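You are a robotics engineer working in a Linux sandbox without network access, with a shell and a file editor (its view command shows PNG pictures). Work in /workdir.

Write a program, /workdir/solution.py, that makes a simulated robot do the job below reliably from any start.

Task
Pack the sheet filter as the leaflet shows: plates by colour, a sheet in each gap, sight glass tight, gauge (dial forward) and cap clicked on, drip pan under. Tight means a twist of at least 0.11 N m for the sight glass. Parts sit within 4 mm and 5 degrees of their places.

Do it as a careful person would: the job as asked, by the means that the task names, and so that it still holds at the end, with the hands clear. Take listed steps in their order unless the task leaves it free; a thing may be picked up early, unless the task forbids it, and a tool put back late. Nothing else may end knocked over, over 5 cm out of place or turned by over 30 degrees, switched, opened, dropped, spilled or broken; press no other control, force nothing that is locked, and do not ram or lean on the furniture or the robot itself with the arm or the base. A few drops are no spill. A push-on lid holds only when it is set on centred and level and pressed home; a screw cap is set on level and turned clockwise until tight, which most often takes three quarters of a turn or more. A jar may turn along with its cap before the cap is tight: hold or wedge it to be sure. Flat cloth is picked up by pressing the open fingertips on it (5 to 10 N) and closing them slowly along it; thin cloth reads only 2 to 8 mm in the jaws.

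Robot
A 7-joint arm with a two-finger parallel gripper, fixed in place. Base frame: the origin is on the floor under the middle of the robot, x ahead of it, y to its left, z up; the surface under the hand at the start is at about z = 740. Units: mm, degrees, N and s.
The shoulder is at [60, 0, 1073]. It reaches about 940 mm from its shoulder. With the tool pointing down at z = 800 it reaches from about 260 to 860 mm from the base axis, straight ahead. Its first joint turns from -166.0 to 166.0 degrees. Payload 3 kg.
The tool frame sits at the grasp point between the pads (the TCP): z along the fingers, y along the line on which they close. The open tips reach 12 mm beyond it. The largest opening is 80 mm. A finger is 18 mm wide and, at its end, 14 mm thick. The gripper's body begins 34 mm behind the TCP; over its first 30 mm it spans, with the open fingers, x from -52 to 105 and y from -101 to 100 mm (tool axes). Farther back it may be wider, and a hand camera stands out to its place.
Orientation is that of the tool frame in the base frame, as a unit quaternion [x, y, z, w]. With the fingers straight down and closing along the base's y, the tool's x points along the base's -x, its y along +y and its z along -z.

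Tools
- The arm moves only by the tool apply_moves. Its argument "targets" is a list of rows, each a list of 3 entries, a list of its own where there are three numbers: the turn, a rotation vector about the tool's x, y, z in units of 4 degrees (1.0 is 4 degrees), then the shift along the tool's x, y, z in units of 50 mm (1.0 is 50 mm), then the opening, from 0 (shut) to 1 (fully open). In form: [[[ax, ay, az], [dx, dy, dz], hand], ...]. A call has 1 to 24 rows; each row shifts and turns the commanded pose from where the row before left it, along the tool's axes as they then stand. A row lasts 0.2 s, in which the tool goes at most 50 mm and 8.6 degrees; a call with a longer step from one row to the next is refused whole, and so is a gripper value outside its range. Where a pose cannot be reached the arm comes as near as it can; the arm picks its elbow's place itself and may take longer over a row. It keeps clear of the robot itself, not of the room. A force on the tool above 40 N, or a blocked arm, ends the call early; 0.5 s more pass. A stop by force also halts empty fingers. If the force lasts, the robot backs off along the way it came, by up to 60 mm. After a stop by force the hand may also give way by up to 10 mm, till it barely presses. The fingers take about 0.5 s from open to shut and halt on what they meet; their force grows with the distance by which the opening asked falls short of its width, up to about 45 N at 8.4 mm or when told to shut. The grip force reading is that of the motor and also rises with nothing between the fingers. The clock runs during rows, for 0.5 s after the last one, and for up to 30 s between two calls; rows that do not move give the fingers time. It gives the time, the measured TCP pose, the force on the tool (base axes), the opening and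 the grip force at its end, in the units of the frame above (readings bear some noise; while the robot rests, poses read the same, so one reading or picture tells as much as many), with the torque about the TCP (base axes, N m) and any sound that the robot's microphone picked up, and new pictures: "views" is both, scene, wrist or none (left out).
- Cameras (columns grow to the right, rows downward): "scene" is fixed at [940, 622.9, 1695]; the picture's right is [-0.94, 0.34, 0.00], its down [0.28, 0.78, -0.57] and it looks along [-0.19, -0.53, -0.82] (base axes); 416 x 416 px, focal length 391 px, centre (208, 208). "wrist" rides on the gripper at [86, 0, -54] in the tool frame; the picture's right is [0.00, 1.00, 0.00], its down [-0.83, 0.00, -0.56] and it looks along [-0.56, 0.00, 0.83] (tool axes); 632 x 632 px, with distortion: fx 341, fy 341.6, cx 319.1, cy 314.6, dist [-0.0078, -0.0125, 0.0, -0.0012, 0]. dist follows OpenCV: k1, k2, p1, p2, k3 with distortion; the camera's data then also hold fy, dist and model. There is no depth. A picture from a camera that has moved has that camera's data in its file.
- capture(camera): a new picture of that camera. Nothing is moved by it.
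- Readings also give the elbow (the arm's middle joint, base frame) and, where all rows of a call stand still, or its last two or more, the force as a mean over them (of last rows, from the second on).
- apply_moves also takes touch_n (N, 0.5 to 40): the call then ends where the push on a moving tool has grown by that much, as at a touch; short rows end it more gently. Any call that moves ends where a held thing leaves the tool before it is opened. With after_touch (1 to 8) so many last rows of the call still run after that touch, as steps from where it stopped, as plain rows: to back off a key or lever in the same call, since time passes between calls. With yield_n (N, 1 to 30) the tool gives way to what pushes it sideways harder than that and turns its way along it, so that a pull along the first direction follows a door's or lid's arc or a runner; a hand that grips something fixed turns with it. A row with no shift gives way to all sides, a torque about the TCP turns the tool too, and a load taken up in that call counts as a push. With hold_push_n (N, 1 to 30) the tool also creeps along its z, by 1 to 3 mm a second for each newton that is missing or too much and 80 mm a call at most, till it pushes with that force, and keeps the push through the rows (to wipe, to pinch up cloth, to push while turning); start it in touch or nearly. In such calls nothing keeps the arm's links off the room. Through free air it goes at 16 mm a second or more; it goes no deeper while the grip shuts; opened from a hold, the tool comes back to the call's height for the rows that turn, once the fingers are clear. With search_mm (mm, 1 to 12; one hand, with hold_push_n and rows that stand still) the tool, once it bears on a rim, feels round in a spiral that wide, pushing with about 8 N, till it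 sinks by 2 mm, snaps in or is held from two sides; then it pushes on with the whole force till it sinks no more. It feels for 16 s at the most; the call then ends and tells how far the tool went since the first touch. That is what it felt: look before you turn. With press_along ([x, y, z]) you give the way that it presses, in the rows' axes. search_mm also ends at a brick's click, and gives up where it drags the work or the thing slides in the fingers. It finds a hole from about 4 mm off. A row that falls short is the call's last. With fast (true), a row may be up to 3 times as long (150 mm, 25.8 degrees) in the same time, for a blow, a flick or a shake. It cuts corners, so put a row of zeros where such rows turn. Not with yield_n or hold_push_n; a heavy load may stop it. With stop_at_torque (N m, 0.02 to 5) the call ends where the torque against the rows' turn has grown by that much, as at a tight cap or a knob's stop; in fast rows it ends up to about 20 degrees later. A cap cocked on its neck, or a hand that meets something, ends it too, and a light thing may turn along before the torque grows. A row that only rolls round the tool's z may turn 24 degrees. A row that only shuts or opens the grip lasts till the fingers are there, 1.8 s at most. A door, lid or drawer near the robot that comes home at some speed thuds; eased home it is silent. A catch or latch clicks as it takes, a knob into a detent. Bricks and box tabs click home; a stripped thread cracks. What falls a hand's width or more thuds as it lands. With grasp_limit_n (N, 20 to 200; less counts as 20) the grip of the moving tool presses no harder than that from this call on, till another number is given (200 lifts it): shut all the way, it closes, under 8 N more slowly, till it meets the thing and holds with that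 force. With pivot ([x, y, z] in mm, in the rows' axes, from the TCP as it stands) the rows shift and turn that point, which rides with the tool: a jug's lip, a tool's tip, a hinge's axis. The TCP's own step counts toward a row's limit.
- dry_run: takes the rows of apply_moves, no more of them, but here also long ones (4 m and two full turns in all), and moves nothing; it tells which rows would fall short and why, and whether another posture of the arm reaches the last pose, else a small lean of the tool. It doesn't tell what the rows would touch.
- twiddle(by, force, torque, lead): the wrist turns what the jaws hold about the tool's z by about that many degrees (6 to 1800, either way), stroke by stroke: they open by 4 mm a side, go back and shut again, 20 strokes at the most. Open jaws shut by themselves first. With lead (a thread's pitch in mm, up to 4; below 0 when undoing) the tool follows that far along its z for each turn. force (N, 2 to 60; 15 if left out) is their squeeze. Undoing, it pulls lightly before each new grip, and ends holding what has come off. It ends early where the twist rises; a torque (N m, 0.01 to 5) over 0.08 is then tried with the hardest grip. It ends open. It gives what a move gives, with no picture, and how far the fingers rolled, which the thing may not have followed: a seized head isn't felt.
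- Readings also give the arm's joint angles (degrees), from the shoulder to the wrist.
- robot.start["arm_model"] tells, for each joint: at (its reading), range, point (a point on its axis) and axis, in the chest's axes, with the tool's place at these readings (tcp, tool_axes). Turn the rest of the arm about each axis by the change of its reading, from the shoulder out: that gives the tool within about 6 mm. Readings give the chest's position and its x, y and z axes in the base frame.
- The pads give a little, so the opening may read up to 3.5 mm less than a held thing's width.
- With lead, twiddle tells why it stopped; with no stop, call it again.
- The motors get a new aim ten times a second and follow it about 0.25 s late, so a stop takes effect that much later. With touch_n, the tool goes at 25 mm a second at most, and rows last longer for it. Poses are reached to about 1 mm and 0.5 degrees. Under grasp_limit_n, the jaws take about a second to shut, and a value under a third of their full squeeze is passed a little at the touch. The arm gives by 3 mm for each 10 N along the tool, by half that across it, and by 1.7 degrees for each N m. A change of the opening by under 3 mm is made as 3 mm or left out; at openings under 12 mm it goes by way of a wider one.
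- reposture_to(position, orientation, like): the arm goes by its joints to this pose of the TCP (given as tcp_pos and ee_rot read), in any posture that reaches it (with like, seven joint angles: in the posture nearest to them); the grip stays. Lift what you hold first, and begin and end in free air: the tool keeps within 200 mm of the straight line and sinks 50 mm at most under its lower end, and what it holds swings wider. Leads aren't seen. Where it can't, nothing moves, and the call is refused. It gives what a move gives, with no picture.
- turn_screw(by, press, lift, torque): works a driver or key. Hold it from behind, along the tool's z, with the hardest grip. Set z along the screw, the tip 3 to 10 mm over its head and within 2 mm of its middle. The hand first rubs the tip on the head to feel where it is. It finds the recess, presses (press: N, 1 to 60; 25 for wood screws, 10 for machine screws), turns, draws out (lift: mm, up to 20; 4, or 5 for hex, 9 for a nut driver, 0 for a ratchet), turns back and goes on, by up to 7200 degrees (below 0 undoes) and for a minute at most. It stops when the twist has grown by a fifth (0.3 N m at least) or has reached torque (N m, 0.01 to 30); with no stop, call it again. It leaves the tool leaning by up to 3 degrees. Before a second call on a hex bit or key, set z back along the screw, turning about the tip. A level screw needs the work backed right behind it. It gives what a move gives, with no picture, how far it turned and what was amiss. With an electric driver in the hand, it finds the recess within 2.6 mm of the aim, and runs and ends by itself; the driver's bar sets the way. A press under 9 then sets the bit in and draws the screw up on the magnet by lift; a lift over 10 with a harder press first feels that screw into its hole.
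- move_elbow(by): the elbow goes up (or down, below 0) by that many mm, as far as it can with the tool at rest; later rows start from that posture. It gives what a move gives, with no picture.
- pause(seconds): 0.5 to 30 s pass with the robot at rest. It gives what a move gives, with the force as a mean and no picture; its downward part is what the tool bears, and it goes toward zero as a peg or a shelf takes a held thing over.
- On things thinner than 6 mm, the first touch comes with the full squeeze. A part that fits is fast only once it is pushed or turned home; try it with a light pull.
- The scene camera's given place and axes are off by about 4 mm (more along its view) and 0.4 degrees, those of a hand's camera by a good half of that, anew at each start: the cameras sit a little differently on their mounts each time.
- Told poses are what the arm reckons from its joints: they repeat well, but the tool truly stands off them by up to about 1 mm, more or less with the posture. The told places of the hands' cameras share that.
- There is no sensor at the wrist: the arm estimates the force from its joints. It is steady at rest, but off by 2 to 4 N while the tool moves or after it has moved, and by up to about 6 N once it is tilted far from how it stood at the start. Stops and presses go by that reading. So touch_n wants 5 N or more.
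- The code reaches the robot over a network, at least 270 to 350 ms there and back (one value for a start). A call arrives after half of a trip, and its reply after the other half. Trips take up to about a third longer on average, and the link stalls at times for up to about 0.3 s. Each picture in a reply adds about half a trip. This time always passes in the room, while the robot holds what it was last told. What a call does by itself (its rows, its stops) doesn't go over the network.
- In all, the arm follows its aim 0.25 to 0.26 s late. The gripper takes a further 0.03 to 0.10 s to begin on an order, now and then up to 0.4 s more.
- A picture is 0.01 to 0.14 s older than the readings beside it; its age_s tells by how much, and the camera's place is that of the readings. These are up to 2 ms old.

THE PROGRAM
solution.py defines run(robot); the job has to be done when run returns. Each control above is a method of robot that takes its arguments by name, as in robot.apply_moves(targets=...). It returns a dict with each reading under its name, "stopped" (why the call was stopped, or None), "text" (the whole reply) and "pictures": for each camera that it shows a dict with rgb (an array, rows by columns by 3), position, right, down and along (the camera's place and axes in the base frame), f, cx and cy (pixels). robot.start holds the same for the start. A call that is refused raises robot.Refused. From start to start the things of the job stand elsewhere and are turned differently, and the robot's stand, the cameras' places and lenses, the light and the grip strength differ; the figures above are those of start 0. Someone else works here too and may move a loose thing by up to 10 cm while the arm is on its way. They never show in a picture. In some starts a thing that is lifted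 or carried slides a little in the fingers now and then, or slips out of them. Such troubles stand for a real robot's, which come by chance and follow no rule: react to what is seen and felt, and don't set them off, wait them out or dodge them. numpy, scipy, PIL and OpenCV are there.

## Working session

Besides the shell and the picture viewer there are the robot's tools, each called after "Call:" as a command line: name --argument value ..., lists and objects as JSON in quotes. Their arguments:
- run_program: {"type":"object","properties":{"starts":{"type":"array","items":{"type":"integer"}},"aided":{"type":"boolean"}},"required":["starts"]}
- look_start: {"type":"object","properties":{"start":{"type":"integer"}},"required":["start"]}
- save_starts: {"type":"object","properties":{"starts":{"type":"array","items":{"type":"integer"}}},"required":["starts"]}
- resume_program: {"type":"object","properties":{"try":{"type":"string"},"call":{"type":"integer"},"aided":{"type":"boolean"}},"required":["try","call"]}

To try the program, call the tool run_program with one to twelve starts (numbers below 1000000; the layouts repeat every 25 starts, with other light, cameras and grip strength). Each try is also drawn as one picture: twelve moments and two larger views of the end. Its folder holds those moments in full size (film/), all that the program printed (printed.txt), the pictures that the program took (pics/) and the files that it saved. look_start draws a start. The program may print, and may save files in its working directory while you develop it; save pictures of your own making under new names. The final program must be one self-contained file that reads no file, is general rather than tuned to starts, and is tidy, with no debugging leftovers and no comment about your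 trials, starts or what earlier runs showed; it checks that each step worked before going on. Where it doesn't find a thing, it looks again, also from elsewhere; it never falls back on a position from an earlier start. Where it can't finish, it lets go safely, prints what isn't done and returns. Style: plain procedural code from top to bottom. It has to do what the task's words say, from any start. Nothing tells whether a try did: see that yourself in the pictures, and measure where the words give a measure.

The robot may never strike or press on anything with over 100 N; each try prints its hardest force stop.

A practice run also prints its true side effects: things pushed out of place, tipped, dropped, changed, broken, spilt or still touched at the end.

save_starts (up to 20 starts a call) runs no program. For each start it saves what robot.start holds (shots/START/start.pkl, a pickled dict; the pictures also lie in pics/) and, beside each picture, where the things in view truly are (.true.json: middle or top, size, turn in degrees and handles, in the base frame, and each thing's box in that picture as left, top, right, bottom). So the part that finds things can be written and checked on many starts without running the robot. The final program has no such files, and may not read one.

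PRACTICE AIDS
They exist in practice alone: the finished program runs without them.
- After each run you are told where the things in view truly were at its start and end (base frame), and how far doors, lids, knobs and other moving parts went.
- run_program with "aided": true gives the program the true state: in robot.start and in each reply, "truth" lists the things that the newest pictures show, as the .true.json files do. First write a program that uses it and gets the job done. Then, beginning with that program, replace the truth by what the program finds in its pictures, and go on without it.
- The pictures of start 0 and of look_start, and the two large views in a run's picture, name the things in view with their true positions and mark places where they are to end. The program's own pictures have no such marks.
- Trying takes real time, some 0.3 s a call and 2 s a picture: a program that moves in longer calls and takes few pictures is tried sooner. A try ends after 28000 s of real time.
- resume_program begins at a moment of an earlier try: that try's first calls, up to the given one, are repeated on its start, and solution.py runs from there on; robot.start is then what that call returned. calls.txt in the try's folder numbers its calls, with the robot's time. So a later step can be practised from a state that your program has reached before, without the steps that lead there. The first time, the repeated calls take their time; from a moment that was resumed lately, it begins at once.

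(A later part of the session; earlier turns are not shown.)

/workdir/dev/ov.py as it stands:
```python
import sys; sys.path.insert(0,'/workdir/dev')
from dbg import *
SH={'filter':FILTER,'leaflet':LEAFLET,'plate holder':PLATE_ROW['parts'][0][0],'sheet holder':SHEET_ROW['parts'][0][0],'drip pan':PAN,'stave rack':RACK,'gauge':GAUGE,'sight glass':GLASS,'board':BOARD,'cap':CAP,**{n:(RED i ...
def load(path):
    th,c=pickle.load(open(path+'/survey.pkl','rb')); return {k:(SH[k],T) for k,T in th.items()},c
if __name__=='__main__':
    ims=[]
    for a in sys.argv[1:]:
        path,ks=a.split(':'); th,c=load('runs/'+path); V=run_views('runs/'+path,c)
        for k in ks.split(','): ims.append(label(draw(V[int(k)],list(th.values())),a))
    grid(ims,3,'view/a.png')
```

Call:
run_program --starts '[120,121,122,123,124,125,126,127,128,129]'

```text
start 120: the program ran to its end; ended at 881 s after 371 calls; force stops 0; side effects: none; picture: runs/066_start120/film.png
truly, at the start (base frame, mm): inlet plate middle [796.0, 316.0, 813.0], turned -106.0 degrees; outlet plate middle [769.0, 219.0, 813.0], turned -106.0 degrees; inlet plate middle [783.0, 267.0, 813.0], turned -106.0 degrees; outlet plate middle [755.0, 171.0, 813.0], turned -106.0 degrees; filter sheet middle [492.0, 266.0, 810.0], turned -105.0 degrees; filter sheet middle [482.0, 229.0, 810.0], turned -105.0 degrees; filter sheet middle [472.0, 192.0, 810.0], turned -105.0 degrees; filter sheet middle [462.0, 156.0, 810.0], turned -105.0 degrees; filter sheet middle [452.0, 119.0, 810.0], turned -105.0 degrees; drip pan middle [600.0, -219.0, 755.0], turned -94.0 degrees; pressure gauge middle [604.0, -438.0, 790.0], turned -72.0 degrees; sight glass middle [678.0, -414.0, 787.0], turned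 -72.0 degrees; vent cap middle [758.0, -375.0, 757.0], turned -4.0 degrees; sheet holder middle [472.0, 192.0, 757.0], turned -105.0 degrees
truly, at the end (base frame, mm): inlet plate middle [660.0, 3.0, 843.0], turned -90.0 degrees; outlet plate middle [661.0, -21.0, 843.0], turned -90.0 degrees; inlet plate middle [661.0, -49.0, 843.0], turned -90.0 degrees; outlet plate middle [661.0, -74.0, 843.0], turned -90.0 degrees; filter sheet middle [660.0, 17.0, 840.0], turned -90.0 degrees; filter sheet middle [660.0, -9.0, 840.0], turned -90.0 degrees; filter sheet middle [660.0, -34.0, 840.0], turned -90.0 degrees; filter sheet middle [660.0, -61.0, 840.0], turned -90.0 degrees; filter sheet middle [660.0, -87.0, 840.0], turned -90.0 degrees; drip pan middle [642.0, -35.0, 755.0], turned -90.0 degrees; pressure gauge middle [662.0, 79.0, 895.0], turned -90.0 degrees; sight glass middle [660.0, -149.0, 891.0], turned 115.0 degrees; vent cap middle [660.0, -149.0, 928.0], turned -150.0 degrees; sheet holder middle [472.0, 192.0, 757.0], turned -105.0 degrees
The filter is packed.

start 121: the program ran to its end; ended at 943 s after 422 calls; force stops 0; side effects: none; picture: runs/066_start121/film.png
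truly, at the start (base frame, mm): inlet plate middle [485.0, -268.0, 813.0], turned 99.0 degrees; outlet plate middle [469.0, -169.0, 813.0], turned 99.0 degrees; inlet plate middle [477.0, -219.0, 813.0], turned 99.0 degrees; outlet plate middle [460.0, -120.0, 813.0], turned 99.0 degrees; filter sheet middle [708.0, -300.0, 810.0], turned 106.0 degrees; filter sheet middle [697.0, -264.0, 810.0], turned 106.0 degrees; filter sheet middle [687.0, -227.0, 810.0], turned 106.0 degrees; filter sheet middle [677.0, -190.0, 810.0], turned 106.0 degrees; filter sheet middle [666.0, -154.0, 810.0], turned 106.0 degrees; drip pan middle [716.0, 242.0, 755.0], turned 104.0 degrees; pressure gauge middle [744.0, 382.0, 790.0], turned 88.0 degrees; sight glass middle [654.0, 398.0, 764.0], turned -16.0 degrees; vent cap middle [591.0, 403.0, 757.0], turned -30.0 degrees; plate holder middle [473.0, -194.0, 753.0], turned 99.0 degrees; sheet holder middle [687.0, -227.0, 757.0], turned 106.0 degrees
truly, at the end (base frame, mm): inlet plate middle [589.0, -3.0, 843.0], turned 90.0 degrees; outlet plate middle [589.0, 22.0, 843.0], turned 90.0 degrees; inlet plate middle [589.0, 48.0, 843.0], turned 90.0 degrees; outlet plate middle [589.0, 74.0, 843.0], turned 90.0 degrees; filter sheet middle [589.0, -17.0, 840.0], turned 90.0 degrees; filter sheet middle [590.0, 9.0, 840.0], turned 90.0 degrees; filter sheet middle [590.0, 35.0, 840.0], turned 90.0 degrees; filter sheet middle [589.0, 61.0, 840.0], turned 90.0 degrees; filter sheet middle [589.0, 87.0, 840.0], turned 90.0 degrees; drip pan middle [609.0, 35.0, 755.0], turned 90.0 degrees; pressure gauge middle [588.0, -79.0, 895.0], turned 90.0 degrees; sight glass middle [590.0, 149.0, 891.0], turned -119.0 degrees; vent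 cap middle [590.0, 149.0, 928.0], turned -47.0 degrees; plate holder middle [473.0, -194.0, 753.0], turned 99.0 degrees
The filter is packed.

start 122: the program ran to its end; ended at 1247 s after 548 calls; force stops 0; side effects: none; picture: runs/066_start122/film.png
truly, at the start (base frame, mm): inlet plate middle [256.0, -552.0, 813.0], turned 43.0 degrees; outlet plate middle [329.0, -483.0, 813.0], turned 43.0 degrees; inlet plate middle [292.0, -517.0, 813.0], turned 43.0 degrees; outlet plate middle [365.0, -449.0, 813.0], turned 43.0 degrees; filter sheet middle [312.0, -700.0, 810.0], turned 35.0 degrees; filter sheet middle [343.0, -678.0, 810.0], turned 35.0 degrees; filter sheet middle [374.0, -656.0, 810.0], turned 35.0 degrees; filter sheet middle [405.0, -634.0, 810.0], turned 35.0 degrees; filter sheet middle [436.0, -612.0, 810.0], turned 35.0 degrees; drip pan middle [743.0, -368.0, 755.0], turned 35.0 degrees; pressure gauge middle [874.0, -196.0, 790.0], turned 44.0 degrees; sight glass middle [816.0, -157.0, 764.0], turned 30.0 degrees; vent cap middle [771.0, -91.0, 757.0], turned 44.0 degrees
truly, at the end (base frame, mm): inlet plate middle [521.0, -455.0, 843.0], turned 45.0 degrees; outlet plate middle [538.0, -437.0, 843.0], turned 45.0 degrees; inlet plate middle [557.0, -418.0, 843.0], turned 45.0 degrees; outlet plate middle [575.0, -399.0, 843.0], turned 45.0 degrees; filter sheet middle [584.0, -391.0, 840.0], turned 45.0 degrees; filter sheet middle [566.0, -409.0, 840.0], turned 45.0 degrees; filter sheet middle [548.0, -428.0, 840.0], turned 45.0 degrees; filter sheet middle [529.0, -445.0, 840.0], turned 45.0 degrees; filter sheet middle [512.0, -465.0, 840.0], turned 45.0 degrees; drip pan middle [563.0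, -440.0, 755.0], turned 44.0 degrees; pressure gauge middle [466.0, -507.0, 895.0], turned 45.0 degrees; sight glass middle [629.0, -347.0, 891.0], turned -22.0 degrees; vent cap middle [629.0, -347.0, 928.0], turned 24.0 degrees
The filter is packed.

start 123: the program ran to its end; ended at 875 s after 380 calls; force stops 0; side effects: none; picture: runs/066_start123/film.png
truly, at the start (base frame, mm): inlet plate middle [848.0, 201.0, 813.0], turned -102.0 degrees; outlet plate middle [827.0, 103.0, 813.0], turned -102.0 degrees; inlet plate middle [838.0, 152.0, 813.0], turned -102.0 degrees; outlet plate middle [816.0, 55.0, 813.0], turned -102.0 degrees; filter sheet middle [559.0, 152.0, 810.0], turned -72.0 degrees; filter sheet middle [571.0, 116.0, 810.0], turned -72.0 degrees; filter sheet middle [583.0, 80.0, 810.0], turned -72.0 degrees; filter sheet middle [595.0, 44.0, 810.0], turned -72.0 degrees; filter sheet middle [607.0, 8.0, 810.0], turned -72.0 degrees; drip pan middle [545.0, -319.0, 755.0], turned -75.0 degrees; pressure gauge middle [544.0, -449.0, 756.0], turned 83.0 degrees; sight glass middle [615.0, -481.0, 787.0], turned -81.0 degrees; vent cap middle [684.0, -469.0, 757.0], turned -81.0 degrees; sheet holder middle [583.0, 80.0, 757.0], turned -72.0 degrees
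truly, at the end (base frame, mm): inlet plate middle [660.0, -97.0, 843.0], turned -90.0 degrees; outlet plate middle [660.0, -122.0, 843.0], turned -90.0 degrees; inlet plate middle [661.0, -149.0, 843.0], turned -90.0 degrees; outlet plate middle [661.0, -174.0, 843.0], turned -90.0 degrees; filter sheet middle [659.0, -187.0, 840.0], turned -90.0 degrees; filter sheet middle [659.0, -161.0, 840.0], turned -90.0 degrees; filter sheet middle [660.0, -136.0, 840.0], turned -90.0 degrees; filter sheet middle [660.0, -110.0, 840.0], turned -90.0 degrees; filter sheet middle [660.0, -84.0, 840.0], turned -90.0 degrees; drip pan middle [642.0, -135.0, 755.0], turned -90.0 degrees; pressure gauge middle [662.0, -21.0, 895.0], turned -90.0 degrees; sight glass middle [660.0, -249.0, 891.0], turned 143.0 degrees; vent cap middle [660.0, -249.0, 928.0], turned 56.0 degrees; sheet holder middle [583.0, 80.0, 757.0], turned -72.0 degrees
The filter is packed.

start 124: the program ran to its end; ended at 908 s after 393 calls; force stops 0; side effects: none; picture: runs/066_start124/film.png
truly, at the start (base frame, mm): inlet plate middle [450.0, -124.0, 813.0], turned 114.0 degrees; outlet plate middle [409.0, -33.0, 813.0], turned 114.0 degrees; inlet plate middle [430.0, -79.0, 813.0], turned 114.0 degrees; outlet plate middle [389.0, 13.0, 813.0], turned 114.0 degrees; filter sheet middle [644.0, -106.0, 810.0], turned 107.0 degrees; filter sheet middle [633.0, -69.0, 810.0], turned 107.0 degrees; filter sheet middle [622.0, -33.0, 810.0], turned 107.0 degrees; filter sheet middle [611.0, 3.0, 810.0], turned 107.0 degrees; filter sheet middle [600.0, 40.0, 810.0], turned 107.0 degrees; drip pan middle [622.0, 471.0, 755.0], turned 98.0 degrees; pressure gauge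 middle [682.0, 593.0, 790.0], turned 79.0 degrees; sight glass middle [594.0, 599.0, 764.0], turned 110.0 degrees; vent cap middle [538.0, 622.0, 757.0], turned 79.0 degrees; leaflet middle [341.0, 509.0, 873.0], turned 89.0 degrees
truly, at the end (base frame, mm): inlet plate middle [539.0, 196.0, 843.0], turned 90.0 degrees; outlet plate middle [539.0, 222.0, 843.0], turned 90.0 degrees; inlet plate middle [540.0, 249.0, 843.0], turned 90.0 degrees; outlet plate middle [539.0, 274.0, 843.0], turned 90.0 degrees; filter sheet middle [540.0, 183.0, 840.0], turned 90.0 degrees; filter sheet middle [540.0, 209.0, 840.0], turned 90.0 degrees; filter sheet middle [539.0, 235.0, 840.0], turned 90.0 degrees; filter sheet middle [539.0, 262.0, 840.0], turned 90.0 degrees; filter sheet middle [540.0, 286.0, 840.0], turned 90.0 degrees; drip pan middle [559.0, 235.0, 755.0], turned 90.0 degrees; pressure gauge middle [538.0, 121.0, 895.0], turned 90.0 degrees; sight glass middle [540.0, 349.0, 891.0], turned -96.0 degrees; vent cap middle [540.0, 349.0, 928.0], turned 81.0 degrees; leaflet middle [341.0, 509.0, 873.0], turned 89.0 degrees
The filter is packed.

start 125: the program ran to its end; ended at 1264 s after 543 calls; force stops 0; side effects: none; picture: runs/066_start125/film.png
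truly, at the start (base frame, mm): inlet plate middle [532.0, -252.0, 813.0], turned 98.0 degrees; outlet plate middle [518.0, -153.0, 813.0], turned 98.0 degrees; inlet plate middle [525.0, -203.0, 813.0], turned 98.0 degrees; outlet plate middle [510.0, -104.0, 813.0], turned 98.0 degrees; filter sheet middle [809.0, -257.0, 810.0], turned 77.0 degrees; filter sheet middle [818.0, -220.0, 810.0], turned 77.0 degrees; filter sheet middle [826.0, -183.0, 810.0], turned 77.0 degrees; filter sheet middle [834.0, -146.0, 810.0], turned 77.0 degrees; filter sheet middle [842.0, -109.0, 810.0], turned 77.0 degrees; drip pan middle [791.0, 313.0, 755.0], turned 76.0 degrees; pressure gauge middle [838.0, 453.0, 790.0], turned 76.0 degrees; sight glass middle [775.0, 454.0, 763.0], turned 151.0 degrees; vent cap middle [695.0, 489.0, 757.0], turned 76.0 degrees; leaflet middle [450.0, 321.0, 873.0], turned 92.0 degrees
truly, at the end (base frame, mm): inlet plate middle [690.0, 47.0, 843.0], turned 90.0 degrees; outlet plate middle [690.0, 72.0, 843.0], turned 90.0 degrees; inlet plate middle [689.0, 99.0, 843.0], turned 90.0 degrees; outlet plate middle [690.0, 124.0, 843.0], turned 90.0 degrees; filter sheet middle [689.0, 136.0, 840.0], turned 90.0 degrees; filter sheet middle [689.0, 111.0, 840.0], turned 90.0 degrees; filter sheet middle [689.0, 86.0, 840.0], turned 90.0 degrees; filter sheet middle [690.0, 59.0, 840.0], turned 90.0 degrees; filter sheet middle [690.0, 33.0, 840.0], turned 90.0 degrees; drip pan middle [710.0, 85.0, 755.0], turned 90.0 degrees; pressure gauge middle [688.0, -29.0, 895.0], turned 90.0 degrees; sight glass middle [690.0, 199.0, 891.0], turned -22.0 degrees; vent cap middle [690.0, 199.0, 928.0], turned 62.0 degrees; leaflet middle [450.0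, 321.0, 873.0], turned 92.0 degrees
The filter is packed.

start 126: the program ran to its end; ended at 941 s after 398 calls; force stops 0; side effects: none; picture: runs/066_start126/film.png
truly, at the start (base frame, mm): inlet plate middle [545.0, -409.0, 813.0], turned 118.0 degrees; outlet plate middle [499.0, -321.0, 813.0], turned 118.0 degrees; inlet plate middle [522.0, -365.0, 813.0], turned 118.0 degrees; outlet plate middle [475.0, -277.0, 813.0], turned 118.0 degrees; filter sheet middle [784.0, -366.0, 810.0], turned 120.0 degrees; filter sheet middle [765.0, -333.0, 810.0], turned 120.0 degrees; filter sheet middle [746.0, -299.0, 810.0], turned 120.0 degrees; filter sheet middle [727.0, -266.0, 810.0], turned 120.0 degrees; filter sheet middle [709.0, -233.0, 810.0], turned 120.0 degrees; drip pan middle [745.0, 156.0, 755.0], turned 112.0 degrees; pressure gauge middle [750.0, 375.0, 751.0], turned 69.0 degrees; sight glass middle [699.0, 323.0, 787.0], turned 74.0 degrees; vent cap middle [640.0, 360.0, 757.0], turned 171.0 degrees; leaflet middle [426.0, 101.0, 873.0], turned 94.0 degrees; oak stave middle [602.0, 431.0, 800.0], turned 90.0 degrees; oak stave middle [602.0, 473.0, 800.0], turned 90.0 degrees
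truly, at the end (base frame, mm): inlet plate middle [639.0, -103.0, 843.0], turned 90.0 degrees; outlet plate middle [640.0, -79.0, 843.0], turned 90.0 degrees; inlet plate middle [640.0, -52.0, 843.0], turned 90.0 degrees; outlet plate middle [639.0, -26.0, 843.0], turned 90.0 degrees; filter sheet middle [640.0, -13.0, 840.0], turned 90.0 degrees; filter sheet middle [640.0, -40.0, 840.0], turned 90.0 degrees; filter sheet middle [640.0, -65.0, 840.0], turned 90.0 degrees; filter sheet middle [639.0, -91.0, 840.0], turned 90.0 degrees; filter sheet middle [640.0, -117.0, 840.0], turned 90.0 degrees; drip pan middle [658.0, -66.0, 755.0], turned 90.0 degrees; pressure gauge middle [638.0, -179.0, 895.0], turned 90.0 degrees; sight glass middle [640.0, 49.0, 891.0], turned 28.0 degrees; vent cap middle [640.0, 49.0, 928.0], turned 93.0 degrees; leaflet middle [426.0, 101.0, 873.0], turned 94.0 degrees; oak stave middle [602.0, 431.0, 800.0], turned 90.0 degrees
The filter is packed.

start 127: the program ran to its end; ended at 1058 s after 453 calls; force stops 0; side effects: none; picture: runs/066_start127/film.png
truly, at the start (base frame, mm): inlet plate middle [793.0, 357.0, 813.0], turned -90.0 degrees; outlet plate middle [793.0, 257.0, 813.0], turned -90.0 degrees; inlet plate middle [793.0, 307.0, 813.0], turned -90.0 degrees; outlet plate middle [794.0, 207.0, 813.0], turned -90.0 degrees; filter sheet middle [496.0, 280.0, 810.0], turned -98.0 degrees; filter sheet middle [491.0, 242.0, 810.0], turned -98.0 degrees; filter sheet middle [486.0, 204.0, 810.0], turned -98.0 degrees; filter sheet middle [481.0, 167.0, 810.0], turned -98.0 degrees; filter sheet middle [476.0, 129.0, 810.0], turned -98.0 degrees; drip pan middle [636.0, -99.0, 755.0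], turned -95.0 degrees; pressure gauge middle [607.0, -214.0, 790.0], turned -108.0 degrees; sight glass middle [701.0, -240.0, 764.0], turned -13.0 degrees; vent cap middle [747.0, -261.0, 757.0], turned -108.0 degrees; oak stave middle [618.0, -431.0, 800.0], turned -90.0 degrees; oak stave middle [618.0, -473.0, 800.0], turned -90.0 degrees
truly, at the end (base frame, mm): inlet plate middle [661.0, 104.0, 843.0], turned -90.0 degrees; outlet plate middle [660.0, 79.0, 843.0], turned -90.0 degrees; inlet plate middle [660.0, 52.0, 843.0], turned -90.0 degrees; outlet plate middle [660.0, 27.0, 843.0], turned -90.0 degrees; filter sheet middle [660.0, 14.0, 840.0], turned -90.0 degrees; filter sheet middle [661.0, 39.0, 840.0], turned -90.0 degrees; filter sheet middle [660.0, 66.0, 840.0], turned -90.0 degrees; filter sheet middle [659.0, 91.0, 840.0], turned -90.0 degrees; filter sheet middle [660.0, 118.0, 840.0], turned -90.0 degrees; drip pan middle [641.0, 66.0, 755.0], turned -90.0 degrees; pressure gauge middle [662.0, 179.0, 895.0], turned -90.0 degrees; sight glass middle [660.0, -49.0, 891.0], turned -132.0 degrees; vent cap middle [660.0, -49.0, 928.0], turned 41.0 degrees
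The filter is packed.

start 128: the program ran to its end; ended at 940 s after 395 calls; force stops 0; side effects: none; picture: runs/066_start128/film.png
truly, at the start (base frame, mm): inlet plate middle [402.0, -203.0, 813.0], turned 72.0 degrees; outlet plate middle [433.0, -108.0, 813.0], turned 72.0 degrees; inlet plate middle [417.0, -156.0, 813.0], turned 72.0 degrees; outlet plate middle [448.0, -61.0, 813.0], turned 72.0 degrees; filter sheet middle [594.0, -229.0, 810.0], turned 55.0 degrees; filter sheet middle [616.0, -198.0, 810.0], turned 55.0 degrees; filter sheet middle [638.0, -167.0, 810.0], turned 55.0 degrees; filter sheet middle [660.0, -136.0, 810.0], turned 55.0 degrees; filter sheet middle [682.0, -105.0, 810.0], turned 55.0 degrees; drip pan middle [550.0, 316.0, 755.0], turned 110.0 degrees; pressure gauge middle [608.0, 497.0, 790.0], turned 101.0 degrees; sight glass middle [525.0, 492.0, 764.0], turned -58.0 degrees; vent cap middle [463.0, 470.0, 757.0], turned 101.0 degrees; plate holder middle [425.0, -132.0, 753.0], turned 72.0 degrees
truly, at the end (base frame, mm): inlet plate middle [540.0, 97.0, 843.0], turned 90.0 degrees; outlet plate middle [539.0, 121.0, 843.0], turned 90.0 degrees; inlet plate middle [540.0, 149.0, 843.0], turned 90.0 degrees; outlet plate middle [539.0, 173.0, 843.0], turned 90.0 degrees; filter sheet middle [539.0, 187.0, 840.0], turned 90.0 degrees; filter sheet middle [540.0, 162.0, 840.0], turned 90.0 degrees; filter sheet middle [540.0, 135.0, 840.0], turned 90.0 degrees; filter sheet middle [539.0, 110.0, 840.0], turned 90.0 degrees; filter sheet middle [539.0, 83.0, 840.0], turned 90.0 degrees; drip pan middle [557.0, 135.0, 755.0], turned 90.0 degrees; pressure gauge middle [538.0, 21.0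, 895.0], turned 90.0 degrees; sight glass middle [540.0, 249.0, 891.0], turned -145.0 degrees; vent cap middle [540.0, 249.0, 928.0], turned 135.0 degrees
The filter is packed.

start 129: the program ran to its end; ended at 829 s after 352 calls; force stops 0; side effects: none; picture: runs/066_start129/film.png
truly, at the start (base frame, mm): inlet plate middle [460.0, -162.0, 813.0], turned 107.0 degrees; outlet plate middle [431.0, -66.0, 813.0], turned 107.0 degrees; inlet plate middle [446.0, -114.0, 813.0], turned 107.0 degrees; outlet plate middle [417.0, -18.0, 813.0], turned 107.0 degrees; filter sheet middle [771.0, -141.0, 810.0], turned 96.0 degrees; filter sheet middle [767.0, -104.0, 810.0], turned 96.0 degrees; filter sheet middle [763.0, -66.0, 810.0], turned 96.0 degrees; filter sheet middle [759.0, -28.0, 810.0], turned 96.0 degrees; filter sheet middle [754.0, 10.0, 810.0], turned 96.0 degrees; drip pan middle [618.0, 364.0, 755.0], turned 65.0 degrees; pressure gauge middle [647.0, 499.0, 790.0], turned 86.0 degrees; sight glass middle [570.0, 505.0, 787.0], turned 86.0 degrees; vent cap middle [490.0, 527.0, 757.0], turned 29.0 degrees; leaflet middle [353.0, 332.0, 873.0], turned 89.0 degrees; plate holder middle [439.0, -90.0, 753.0], turned 107.0 degrees
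truly, at the end (base frame, mm): inlet plate middle [589.0, 97.0, 843.0], turned 90.0 degrees; outlet plate middle [589.0, 122.0, 843.0], turned 90.0 degrees; inlet plate middle [590.0, 149.0, 843.0], turned 90.0 degrees; outlet plate middle [590.0, 174.0, 843.0], turned 90.0 degrees; filter sheet middle [589.0, 187.0, 840.0], turned 90.0 degrees; filter sheet middle [590.0, 162.0, 840.0], turned 90.0 degrees; filter sheet middle [590.0, 136.0, 840.0], turned 90.0 degrees; filter sheet middle [590.0, 109.0, 840.0], turned 90.0 degrees; filter sheet middle [590.0, 84.0, 840.0], turned 90.0 degrees; drip pan middle [609.0, 135.0, 755.0], turned 90.0 degrees; pressure gauge middle [588.0, 21.0, 895.0], turned 90.0 degrees; sight glass middle [590.0, 249.0, 891.0], turned 60.0 degrees; vent cap middle [590.0, 249.0, 928.0], turned -15.0 degrees; leaflet middle [353.0, 332.0, 873.0], turned 89.0 degrees
The filter is packed.
```

```bash
cd /workdir; ls runs/066_start120 runs/066_start120/film; head -5 runs/066_start120/calls.txt | cut -c1-300; grep -i twiddle runs/066_start120/calls.txt | cut -c1-400; for s in 120 121 122 123 124 125 126 127 128 129; do echo "== $s"; grep -i -c "" runs/066_start$s/calls.txt; grep -i "slip\|thud\|left the\|leaves" runs/066_start$s/calls.txt | cut -c1-200; done
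```

```text
runs/066_start120:
calls.txt
film
film.png
pics
printed.txt
solution.py

runs/066_start120/film:
00_0s.png
01_37s.png
02_97s.png
03_149s.png
04_189s.png
05_239s.png
06_297s.png
07_374s.png
08_463s.png
09_605s.png
10_752s.png
11_881s.png
1 1.9 s reposture_to
2 2.3 s capture
3 5.2 s reposture_to
4 5.5 s capture
5 7.6 s reposture_to
264 604.5 s twiddle
265 640.9 s twiddle
266 653.5 s twiddle
== 120
371
== 121
422
== 122
548
== 123
380
== 124
393
== 125
542
== 126
398
== 127
452
== 128
395
== 129
352
```

View /workdir/runs/066_start122/film.png

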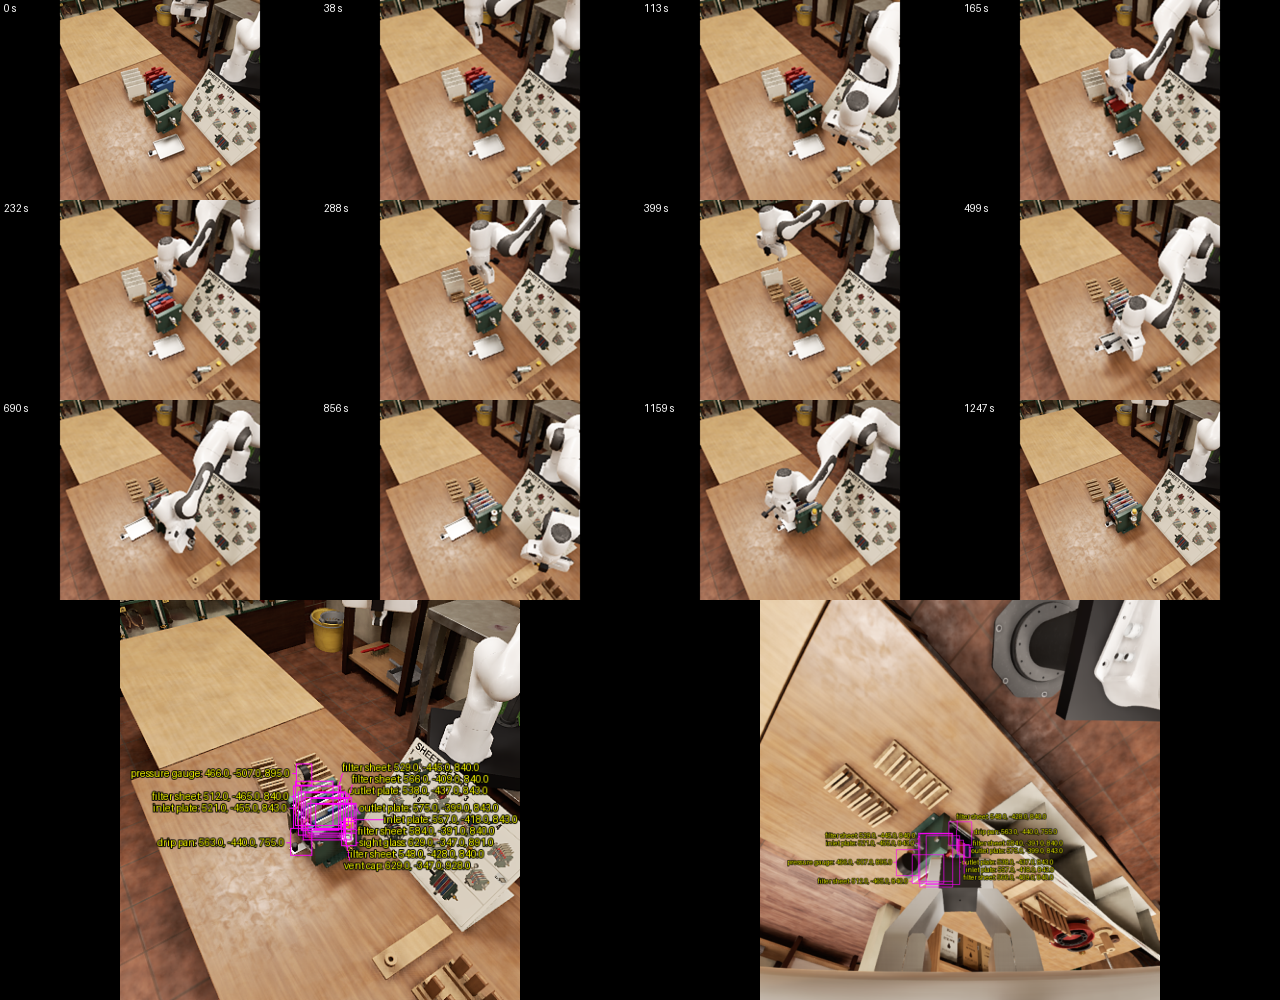

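```bash
cd /workdir; cat dev/wrap.py; cat dev/kv.py; cat dev/devsol.py; ls -d runs/065*; 
```

```text
"""dev wrapper: cached surveys, resuming"""
import sys,os,glob,pickle,time; sys.path.insert(0,'/workdir/dev')
import main
from rec import Rec,read
real=main.survey; real_fit=main.fit_part
def go(robot,seed=True,resume=None,first=None,extra=None):
    t=time.time(); rec=Rec(robot)
    def survey(job):
        s=os.getcwd().split('start')[-1].split('_')[0]; f=f'/workdir/dev/surveys/{s}.pkl'
        if resume:
            import ov,kv
            path='/workdir/runs/'+resume[0]; th=[k for k in kv.kept(path) if k[1]<=resume[1]][-1][4]
            job['correction']=pickle.load(open(path+'/survey.pkl','rb'))[1]; job['things']={k:(ov.SH[k],T) for k,T in th.items()}; job['floor']=740
            job['reply']=[r for n,k,r in read(path) if not isinstance(r,str) and 'joint angles' in r and r['t']<=robot.start['t']][-1]
            job['aim']=main.tool_pose(job); job['hand']=main.width(job)/80
        elif seed and os.path.exists(f):
            import ov
            th,job['correction']=pickle.load(open(f,'rb')); job['things']={k:(ov.SH[k],T) for k,T in th.items()}; job['floor']=740
        else: real(job)
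        for g in ([] if resume else [f])+['survey.pkl']: pickle.dump(({k:v[1] for k,v in job['things'].items()},job['correction']),open(g,'wb'))
        for n in main.PLATES+main.SHEETS: job['homes'].setdefault(n,job['things'][n][1])
        if extra: extra(job)
    state=dict(on=first is None)
    def fit_part(job,name):
        state['on']|=name==first
        if state['on']: real_fit(job,name)
    if resume:
        rec.start=read('/workdir/runs/'+resume[0])[0][2]; rec.f=open('log.pkl','wb'); pickle.dump(('start',{},rec.start),rec.f)
    main.survey=survey; main.fit_part=fit_part
    main.run(rec); import resource; print(round(time.time()-t),"s",resource.getrusage(0).ru_maxrss//1024,"MB")
def faults(plan,last=None):
    """practice only: lets go of a thing after lifting it. plan: name -> list of (height, lean degrees)"""
    TH=main.take_hold
    def take_hold(job,name,grip):
        TH(job,name,grip)
        if plan.get(name):
            h,*more=plan[name].pop(0); main.slide(job,main.raised(job['aim'],h),20)
            if more: more[0](job)
            main.log(job,'FAULT',name,h); main.set_opening(job,grip['thickness']+8); main.set_opening(job,0)
    main.take_hold=take_hold
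    global real_fit
    F=real_fit
    def fit(job,name):
        F(job,name)
        if name==last: raise main.Trouble('practice ends')
    real_fit=fit
def topple(x,y,yaw,axis,deg,height):
    def act(job):
        h=job['held']; S=h['shape']
        if 'cap' in h['name']: main.slide(job,main.raised(job['aim'],20))
        T=main.on_filter(job,x,y,height,yaw)@main.pose(axes=main.turn(axis,deg))@main.pose(-S['middle'])
        best=min([(main.rate_paths(job,[[main.carrying(job,T@main.flat(0,0,0,a))]],30)[0,0],a) for a in ((0,180) if 'cap' not in h['name'] else range(0,360,30))])
        main.travel(job,main.carrying(job,T@main.flat(0,0,0,best[1])))
    return act
def tip_cap(deg,height):
    def act(job):
        h=job['held']; S=h['shape']; main.slide(job,main.raised(job['aim'],20))
        c=[main.on_filter(job,x,y,height,yaw)@main.pose(axes=main.turn(main.X,deg))@main.flat(0,0,0,a)@main.pose(-S['middle'])
           for x,y in ((170,-170),(230,-170),(260,-120),(100,-190)) for yaw in range(0,360,45) for a in range(0,360,30)]
        cost=main.rate_paths(job,[[main.carrying(job,T)] for T in c],30,need=5)[:,0]
        main.travel(job,main.carrying(job,c[cost.argmin()]))
    return act
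"""kv.py run [idx,...]: list or draw kept fits"""
import sys; sys.path.insert(0,'/workdir/dev')
from ov import *
def kept(path):
    out=[]
    with open(path+'/kept.pkl','rb') as f:
        while True:
            try: out.append(pickle.load(f))
            except EOFError: return out
def getall(run):
    path='/workdir/runs/'+run; th,c=load(path); V=run_views(path,c); L=read(path)
    # call number ignoring refusals
    n=0; num={}
    for i,(nm,k,r) in enumerate(L):
        if i and not isinstance(r,str): n+=1
        num[i]=n
    for v in V: v['n']=num[v['call']]
    K=kept(path)
    return [(tag,max((v for v in V if v['n']<=n),key=lambda v:v['n']),name,poses,{k:(SH[k],T) for k,T in t.items()}) for tag,n,name,poses,t in K],V
if __name__=='__main__':
    K,V=getall(sys.argv[1])
    if len(sys.argv)==2: print(' | '.join(f"{i}:{k[0][0]} {k[2].replace(' plate','').replace('sheet ','s')} [{k[1]['n']}]" for i,k in enumerate(K)))
    else:
        ims=[label(draw(K[i][1],[(SH[K[i][2]],K[i][3][0])]),f"{i} {K[i][0]} {K[i][2]}") for i in map(int,sys.argv[2].split(','))]
        grid(ims,min(3,len(ims)),'/workdir/view/a.png')
import sys; sys.path.insert(0,'/workdir/dev')
from wrap import *
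def run(robot): go(robot,seed=False)
runs/065_start1225
runs/065_start1227
runs/065_start1230
runs/065_start1232
runs/065_start1234
runs/065_start1237
runs/065_start1241
runs/065_start1243
runs/065_start1246
runs/065_start1249
```

```bash
cd /workdir; for s in 1237 1246; do echo "=== $s"; awk '/plan first red/{f=1} f' runs/065_start$s/log.txt | cut -c1-150 | head -60; done
```

```text
=== 1237
plan first red plate: direct 38 best 38 of 1 here 46 there 45
  [37] 143.1 apply n2  [690.8, -211.5, 941.3] F [-1.5, -0.3, 0.5] w 29.7 0.1 q [-18, 29, 1, 96, -6, 57, -57] mean force: [-1.42, -0.31, 0.53]
  [38] 146.2 repos n0  [89.3, -528.8, 918.5] F [1.4, -2.9, 1.6] w 29.7 0.1 q [-84, 10, -3, 131, 0, 39, -24]
  [39] capture wrist
confirm1 first red plate moved [0.4 0. ] colour 0.93 0.93 [-345.2  201.    10. ] yaw -18.1 tilt 0.0
  [40] 147.9 apply n1  [89.7, -529.4, 898.8] F [-0.2, -0.4, 1.4] w 29.7 0.1 q [-84, 12, -3, 131, 1, 36, -24]
  [41] 150.0 apply n4 {'touch_n': 8} [90.0, -528.8, 868.0] F [-0.4, -1.4, 2.5] w 29.7 0.1 q [-84, 16, -3, 132, 1, 32, -25]
  [42] 151.4 apply n2  [89.9, -528.8, 868.3] F [-0.3, -1.1, 2.9] w 6.8 40.2 q [-84, 16, -3, 132, 1, 32, -25] mean force: [-0.29, -1.39, 2.87]
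  [43] 153.4 apply n6  [89.6, -528.6, 968.6] F [-1.4, -1.3, -0.9] w 6.8 40.1 q [-82, 4, -4, 129, 0, 46, -24]
  [44] 154.5 apply n1  [89.6, -528.3, 968.8] F [-0.3, -2.3, -0.3] w 6.8 40.0 q [-81, 4, -5, 131, -5, 44, -19]
FAULT first red plate 100
  [45] 155.9 apply n2  [89.7, -528.4, 969.0] F [-0.1, -2.2, 1.1] w 14.7 0.0 q [-81, 4, -5, 131, -5, 44, -19] mean force: [-0.22, -2.31, 0.87] heard: t
  [46] 157.4 apply n2  [89.7, -528.4, 969.0] F [-0.3, -2.4, 1.2] w 0.0 30.8 q [-81, 4, -5, 131, -5, 44, -19] mean force: [-0.2, -2.33, 1.17]
took first red plate lean 0 drop 0 o30
  [47] 159.9 apply n8  [89.9, -528.7, 1108.4] F [-0.6, -2.3, 1.8] w 0.0 30.7 q [-80, -6, -6, 120, -5, 64, -20]
TROUBLE the first red plate slipped out of the fingers
  [48] 160.9 apply n1  [89.8, -528.8, 1108.4] F [-0.8, -2.1, 1.9] w 0.0 31.1 q [-80, -6, -6, 120, -5, 64, -20] mean force: [-0.68, -2.13, 2.1]
  [49] 162.3 apply n2  [89.9, -528.7, 1108.4] F [-1.1, -2.1, 2.1] w 12.1 0.1 q [-80, -6, -6, 120, -6, 64, -20] mean force: [-0.96, -2.11, 2.2]
  [50] 163.9 apply n4  [93.2, -526.5, 1157.8] F [-1.2, -1.3, -0.7] w 12.1 0.1 q [-79, -7, -6, 114, -5, 71, -20]
  [51] 165.6 apply n2  [93.2, -526.5, 1157.9] F [-1.2, -1.3, -0.2] w 80.1 0.1 q [-79, -7, -6, 114, -5, 71, -20] mean force: [-1.24, -1.26, -0.46]
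  [52] 168.4 repos n0  [103.1, -511.5, 1235.8] F [0.1, -1.3, -0.4] w 80.1 0.1 q [-80, -8, -5, 104, 0, 84, 47]
  [53] capture wrist
  [54] 172.4 repos n0  [67.5, -513.6, 1235.7] F [0.8, -0.6, 1.3] w 80.1 0.1 q [-85, -8, -3, 104, 0, 85, -47]
  [55] capture wrist
confirm2 first red plate moved [3.9 1. ] colour 0.09 0.13 [-353.5  206.8  252.5] yaw -17.4 tilt 4.6
  [56] 175.4 repos n0  [86.5, -541.4, 1302.9] F [0.0, -2.6, 1.3] w 80.1 0.2 q [-83, 13, -5, 64, 1, 118, -1]
  [57] capture wrist
in slot 0.00 [-39.8   0.1  36.2] yaw -2.0 tilt 0.9
first red plate 0.79 [-345.7  200.8    9.8] yaw -18.1 tilt 0.1
  [58] 192.2 repos n0  [105.9, -510.4, 994.8] F [-1.6, -0.6, 2.1] w 80.1 0.2 q [-76, 0, -9, 131, 0, 50, 47]
  [59] capture wrist
  [60] 196.1 repos n0  [70.5, -512.7, 995.2] F [0.5, 0.2, -0.8] w 80.1 0.1 q [-76, 0, -13, 131, 0, 50, -47]
  [61] capture wrist
confirm2 first red plate moved [0.4 0.2] colour 0.95 0.92 [-345.3  200.9    9.9] yaw -18.1 tilt 0.2
off 368.6 18.2
plan first red plate: direct 38 best 38 of 1 here 46 there 45
  [62] 198.6 apply n2  [70.5, -512.7, 995.2] F [0.4, 0.1, -0.8] w 29.7 0.1 q [-76, 0, -13, 131, 0, 50, -47] mean force: [0.47, 0.15, -0.74]
  [63] 200.2 repos n0  [88.9, -528.5, 918.1] F [-1.5, -1.1, 3.2] w 29.7 0.1 q [-87, 10, 0, 131, 0, 39, -24]
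  [64] capture wrist
confirm1 first red plate moved [0.2 0. ] colour 0.94 0.94 [-345.2  201.     9.9] yaw -18.1 tilt 0.2
  [65] 201.9 apply n1  [89.0, -528.7, 898.3] F [-0.1, -1.2, 2.3] w 29.7 0.0 q [-87, 12, 0, 131, 0, 37, -24]
  [66] 204.0 apply n4 {'touch_n': 8} [89.1, -528.7, 868.1] F [0.3, -0.1, 1.9] w 29.7 0.2 q [-87, 16, 0, 132, 0, 33, -24]
  [67] 205.5 apply n2  [89.1, -528.7, 868.3] F [0.3, -0.2, 1.7] w 6.8 40.0 q [-87, 16, 0, 132, 0, 33, -24] mean force: [0.28, -0.03, 1.72]
took first red plate lean 0 drop 0 o30
  [68] 207.9 apply n8  [89.4, -528.9, 1008.3] F [-0.2, -2.5, 0.0] w 6.8 40.0 q [-85, 1, -2, 127, 0, 52, -24]
  [69] 210.8 repos n0  [449.1, -456.0, 1037.9] F [-0.8, -1.8, -1.5] w 6.8 40.1 q [-50, 10, 1, 110, 0, 60, -4]
  [70] capture wrist
in hand first red plate 0.90 [-0.1 -0.1  0.6] [-0.  0. -0.]
way round True True
  [71] 213.2 apply n1  [449.6, -455.9, 1038.2] F [-1.0, -2.1, -0.8] w 6.8 40.5 q [-50, 11, 1, 110, 0, 60, -4]
  [72] 214.3 apply n1  [449.6, -455.8, 1030.6] F [0.0, -2.2, 0.2] w 6.8 39.9 q [-50, 11, 1, 110, 0, 59, -4]
  [73] 220.5 apply n14 {'touch_n': 8} [449.3, -455.2, 898.3] F [-1.0, -0.5, 1.8] w 6.8 39.8 q [-49, 22, 0, 116, 0, 42, -4]
set down left 0.0 over -0.6
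  [74] 221.5 apply n1  [449.3, -455.2, 898.7] F [-0.8, -0.9, 0.2] w 6.8 40.1 q [-49, 22, 0, 116, 0, 42, -4]
  [75] 222.9 apply n2  [449.3, -455.2, 898.8] F [-0.8, -0.7, 1.7] w 12.8 0.1 q [-49, 22, 0, 116, 0, 42, -4] mean force: [-0.77, -0.75, 1.36]
  [76] 224.6 apply n4  [449.4, -455.2, 948.4] F [0.2, -2.5, 0.4] w 12.8 0.2 q [-49, 17, 0, 115, 0, 48, -5]
  [77] capture wrist
confirm1 first red plate moved [0.2 0.2] colour 0.99 0.85 [-38.9  -1.2  39.4] yaw -0.2 tilt 0.1
off 0.8 0.2
plan second red plate: direct 13 best 13 of 1 here 46 there 44
=== 1246
plan first red plate: direct 38 best 38 of 1 here 42 there 44
  [37] 139.3 apply n2  [588.7, 339.5, 940.8] F [0.3, -0.4, -0.4] w 29.6 0.0 q [33, 23, 1, 106, -6, 54, -56] mean force: [0.33, -0.49, -0.42]
  [38] 142.2 repos n0  [483.8, -268.5, 918.9] F [0.6, 0.9, -0.3] w 29.6 0.0 q [-28, 6, -4, 137, 1, 37, -42]
  [39] capture wrist
confirm1 first red plate moved [0.3 0.1] colour 0.93 0.89 [-302.6  103.    10. ] yaw 9.5 tilt 0.0
  [40] 143.9 apply n1  [484.8, -267.9, 898.8] F [-0.3, 1.3, 1.6] w 29.6 0.1 q [-28, 8, -4, 137, 1, 35, -42]
  [41] 145.9 apply n4 {'touch_n': 8} [485.0, -268.2, 868.2] F [1.1, 0.6, 0.6] w 29.6 0.0 q [-32, 12, 0, 137, 0, 30, -42]
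  [42] 147.3 apply n2  [485.0, -268.1, 868.4] F [1.2, 0.9, 0.8] w 6.8 42.6 q [-32, 12, 0, 137, 0, 30, -42] mean force: [1.24, 0.87, 0.75]
  [43] 149.4 apply n6  [484.9, -268.0, 968.0] F [1.1, 1.1, -2.1] w 6.8 43.0 q [-32, 0, -1, 135, 0, 45, -42]
  [44] 150.5 apply n1  [484.7, -267.9, 968.8] F [0.1, 1.1, -3.0] w 6.8 43.1 q [-32, 2, -1, 131, 6, 51, -48]
FAULT first red plate 100
  [45] 151.9 apply n2  [484.7, -267.7, 968.4] F [0.2, 1.4, -1.5] w 14.8 0.0 q [-32, 2, -1, 131, 6, 51, -48] mean force: [0.09, 1.36, -1.96] heard: thu
  [46] 153.4 apply n2  [484.7, -267.7, 968.4] F [0.1, 1.3, -1.6] w 0.0 33.2 q [-32, 2, -1, 131, 6, 51, -48] mean force: [0.04, 1.34, -1.62]
took first red plate lean 0 drop 0 o30
  [47] 155.8 apply n8  [484.2, -267.3, 1108.0] F [-0.1, 1.5, -0.2] w 0.0 33.3 q [-32, -7, -2, 120, 5, 71, -45]
TROUBLE the first red plate slipped out of the fingers
  [48] 156.9 apply n1  [484.3, -267.4, 1107.9] F [-0.1, 1.5, 0.0] w 0.0 33.0 q [-32, -7, -2, 120, 5, 71, -45]
  [49] 158.1 apply n2  [484.3, -267.4, 1107.9] F [-0.2, 1.5, 0.0] w 12.0 0.1 q [-32, -7, -2, 120, 5, 71, -45] mean force: [-0.15, 1.53, 0.01]
  [50] 159.7 apply n4  [485.2, -273.2, 1158.2] F [-0.9, -0.7, -0.6] w 12.0 0.1 q [-32, -7, -3, 113, 5, 78, -45]
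  [51] 161.4 apply n2  [485.3, -273.1, 1158.0] F [-0.9, -0.5, -0.4] w 80.0 0.0 q [-32, -7, -3, 113, 5, 78, -45] mean force: [-0.92, -0.61, -0.38]
  [52] 164.7 repos n0  [476.9, -236.6, 1235.0] F [0.9, -1.0, 0.3] w 80.0 0.0 q [-32, -14, 2, 110, 1, 84, 47]
  [53] capture wrist
  [54] 168.7 repos n0  [459.1, -266.7, 1235.0] F [-0.7, 1.0, 0.4] w 80.0 0.1 q [-32, -14, -1, 110, 0, 84, -47]
  [55] capture wrist
confirm2 first red plate moved [3.1 1. ] colour 0.18 0.16 [-289.5  102.9  252.3] yaw 9.9 tilt 7.1
  [56] 171.5 repos n0  [492.7, -267.2, 1302.6] F [-1.3, 0.4, 0.3] w 80.0 0.1 q [-32, 6, 1, 75, 0, 115, 0]
  [57] capture wrist
in slot 0.00 [-40.5   9.   39. ] yaw -1.4 tilt 9.4
first red plate 0.81 [-309.2  101.5   34.7] yaw 9.4 tilt 106.4
  [58] 188.9 repos n0  [492.1, -309.2, 939.5] F [1.2, -0.7, 1.9] w 80.0 0.1 q [-31, 8, -5, 130, 1, 42, 46]
  [59] capture wrist
  [60] 192.8 repos n0  [471.1, -337.7, 939.2] F [0.5, 1.2, -0.8] w 80.0 0.1 q [-38, 8, -1, 130, 0, 43, -47]
  [61] capture wrist
confirm2 first red plate moved [3.8 0.7] colour 0.99 0.79 [-307.2  101.8   37.9] yaw 10.4 tilt 105.8
off 350.9 174.6
plan first red plate: direct inf best 516 of 237 here 5 there 44
  [62] 208.2 apply n2  [471.3, -337.7, 939.1] F [0.5, 1.3, -0.9] w 27.9 0.1 q [-38, 8, -1, 130, 0, 43, -47] mean force: [0.37, 1.27, -0.86]
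  [63] 209.8 repos n0  [431.4, -382.6, 809.7] F [-0.3, 1.5, 1.6] w 27.9 0.1 q [-47, 28, -1, 120, 12, 46, -66]
  [64] capture wrist
confirm1 first red plate moved [0.9 0.1] colour 0.61 0.76 [-307.2  100.9   37.9] yaw 10.3 tilt 105.8
  [65] 211.4 apply n1  [431.1, -377.1, 790.2] F [1.0, 1.7, 2.0] w 27.9 0.0 q [-47, 30, 0, 120, 12, 44, -66]
  [66] 213.5 apply n3 {'touch_n': 8} [429.5, -369.5, 762.5] F [0.1, -0.1, 1.5] w 27.9 0.0 q [-47, 33, 0, 120, 13, 40, -67]
  [67] 214.9 apply n2  [429.5, -369.6, 762.6] F [-0.1, -0.3, 1.8] w 13.6 42.8 q [-47, 33, 0, 120, 13, 40, -67] mean force: [0.02, -0.19, 1.7]
took first red plate lean 0 drop 0 o28
  [68] 217.3 apply n8  [429.4, -368.8, 902.2] F [-0.3, 0.5, -1.5] w 13.6 42.9 q [-46, 16, -1, 122, 10, 56, -63]
  [69] 218.7 repos n0  [436.4, -376.1, 939.3] F [0.1, 1.2, -3.0] w 13.6 42.4 q [-46, 12, -2, 122, 10, 56, -63]
  [70] 222.3 repos n0  [603.4, 315.0, 941.3] F [0.4, 0.0, -0.7] w 13.6 43.0 q [31, 20, -1, 112, 0, 43, -150]
  [71] 223.4 repos n0  [594.7, 309.6, 898.4] F [0.5, 0.7, -2.2] w 13.6 43.1 q [31, 24, 0, 112, 0, 44, -150]
  [72] capture wrist
in hand first red plate 0.44 [-2.7 -0.1  1.4] [-0.  -0.   0.1]
way round True False
  [73] 226.7 apply n1  [597.2, 309.1, 898.7] F [-0.6, 2.2, -3.2] w 13.6 43.7 q [30, 25, -1, 112, 0, 44, -150]
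  [74] 227.8 apply n1  [597.6, 309.5, 891.7] F [1.6, 1.0, 0.4] w 13.6 42.6 q [30, 25, 0, 112, 0, 43, -150]
  [75] 233.9 apply n14 {'touch_n': 8} [597.7, 309.4, 758.5] F [-0.6, -1.2, -0.8] w 13.6 43.2 q [29, 41, 1, 109, -1, 30, -149]
set down left 0.0 over -0.8
  [76] 234.9 apply n1  [597.6, 309.6, 758.9] F [-0.9, -1.3, -0.9] w 13.6 43.1 q [29, 41, 1, 109, -1, 30, -149]
  [77] 236.2 apply n2  [597.7, 309.6, 759.0] F [-1.0, -1.1, 0.4] w 17.6 0.0 q [29, 41, 1, 109, -1, 30, -149] mean force: [-0.95, -1.09, 0.06]
  [78] 237.8 apply n4  [596.8, 308.9, 809.2] F [0.1, 1.2, -1.0] w 17.6 0.0 q [28, 34, 2, 111, -2, 34, -149]
  [79] 239.4 apply n2  [597.0, 309.3, 808.9] F [-0.2, 0.7, -0.4] w 80.0 0.0 q [28, 35, 2, 111, -2, 34, -149] mean force: [-0.26, 0.75, -0.49]
  [80] 245.2 repos n0  [499.0, 290.2, 932.3] F [1.4, 1.0, -1.1] w 80.0 0.0 q [36, 8, -3, 131, 1, 41, 46]
```

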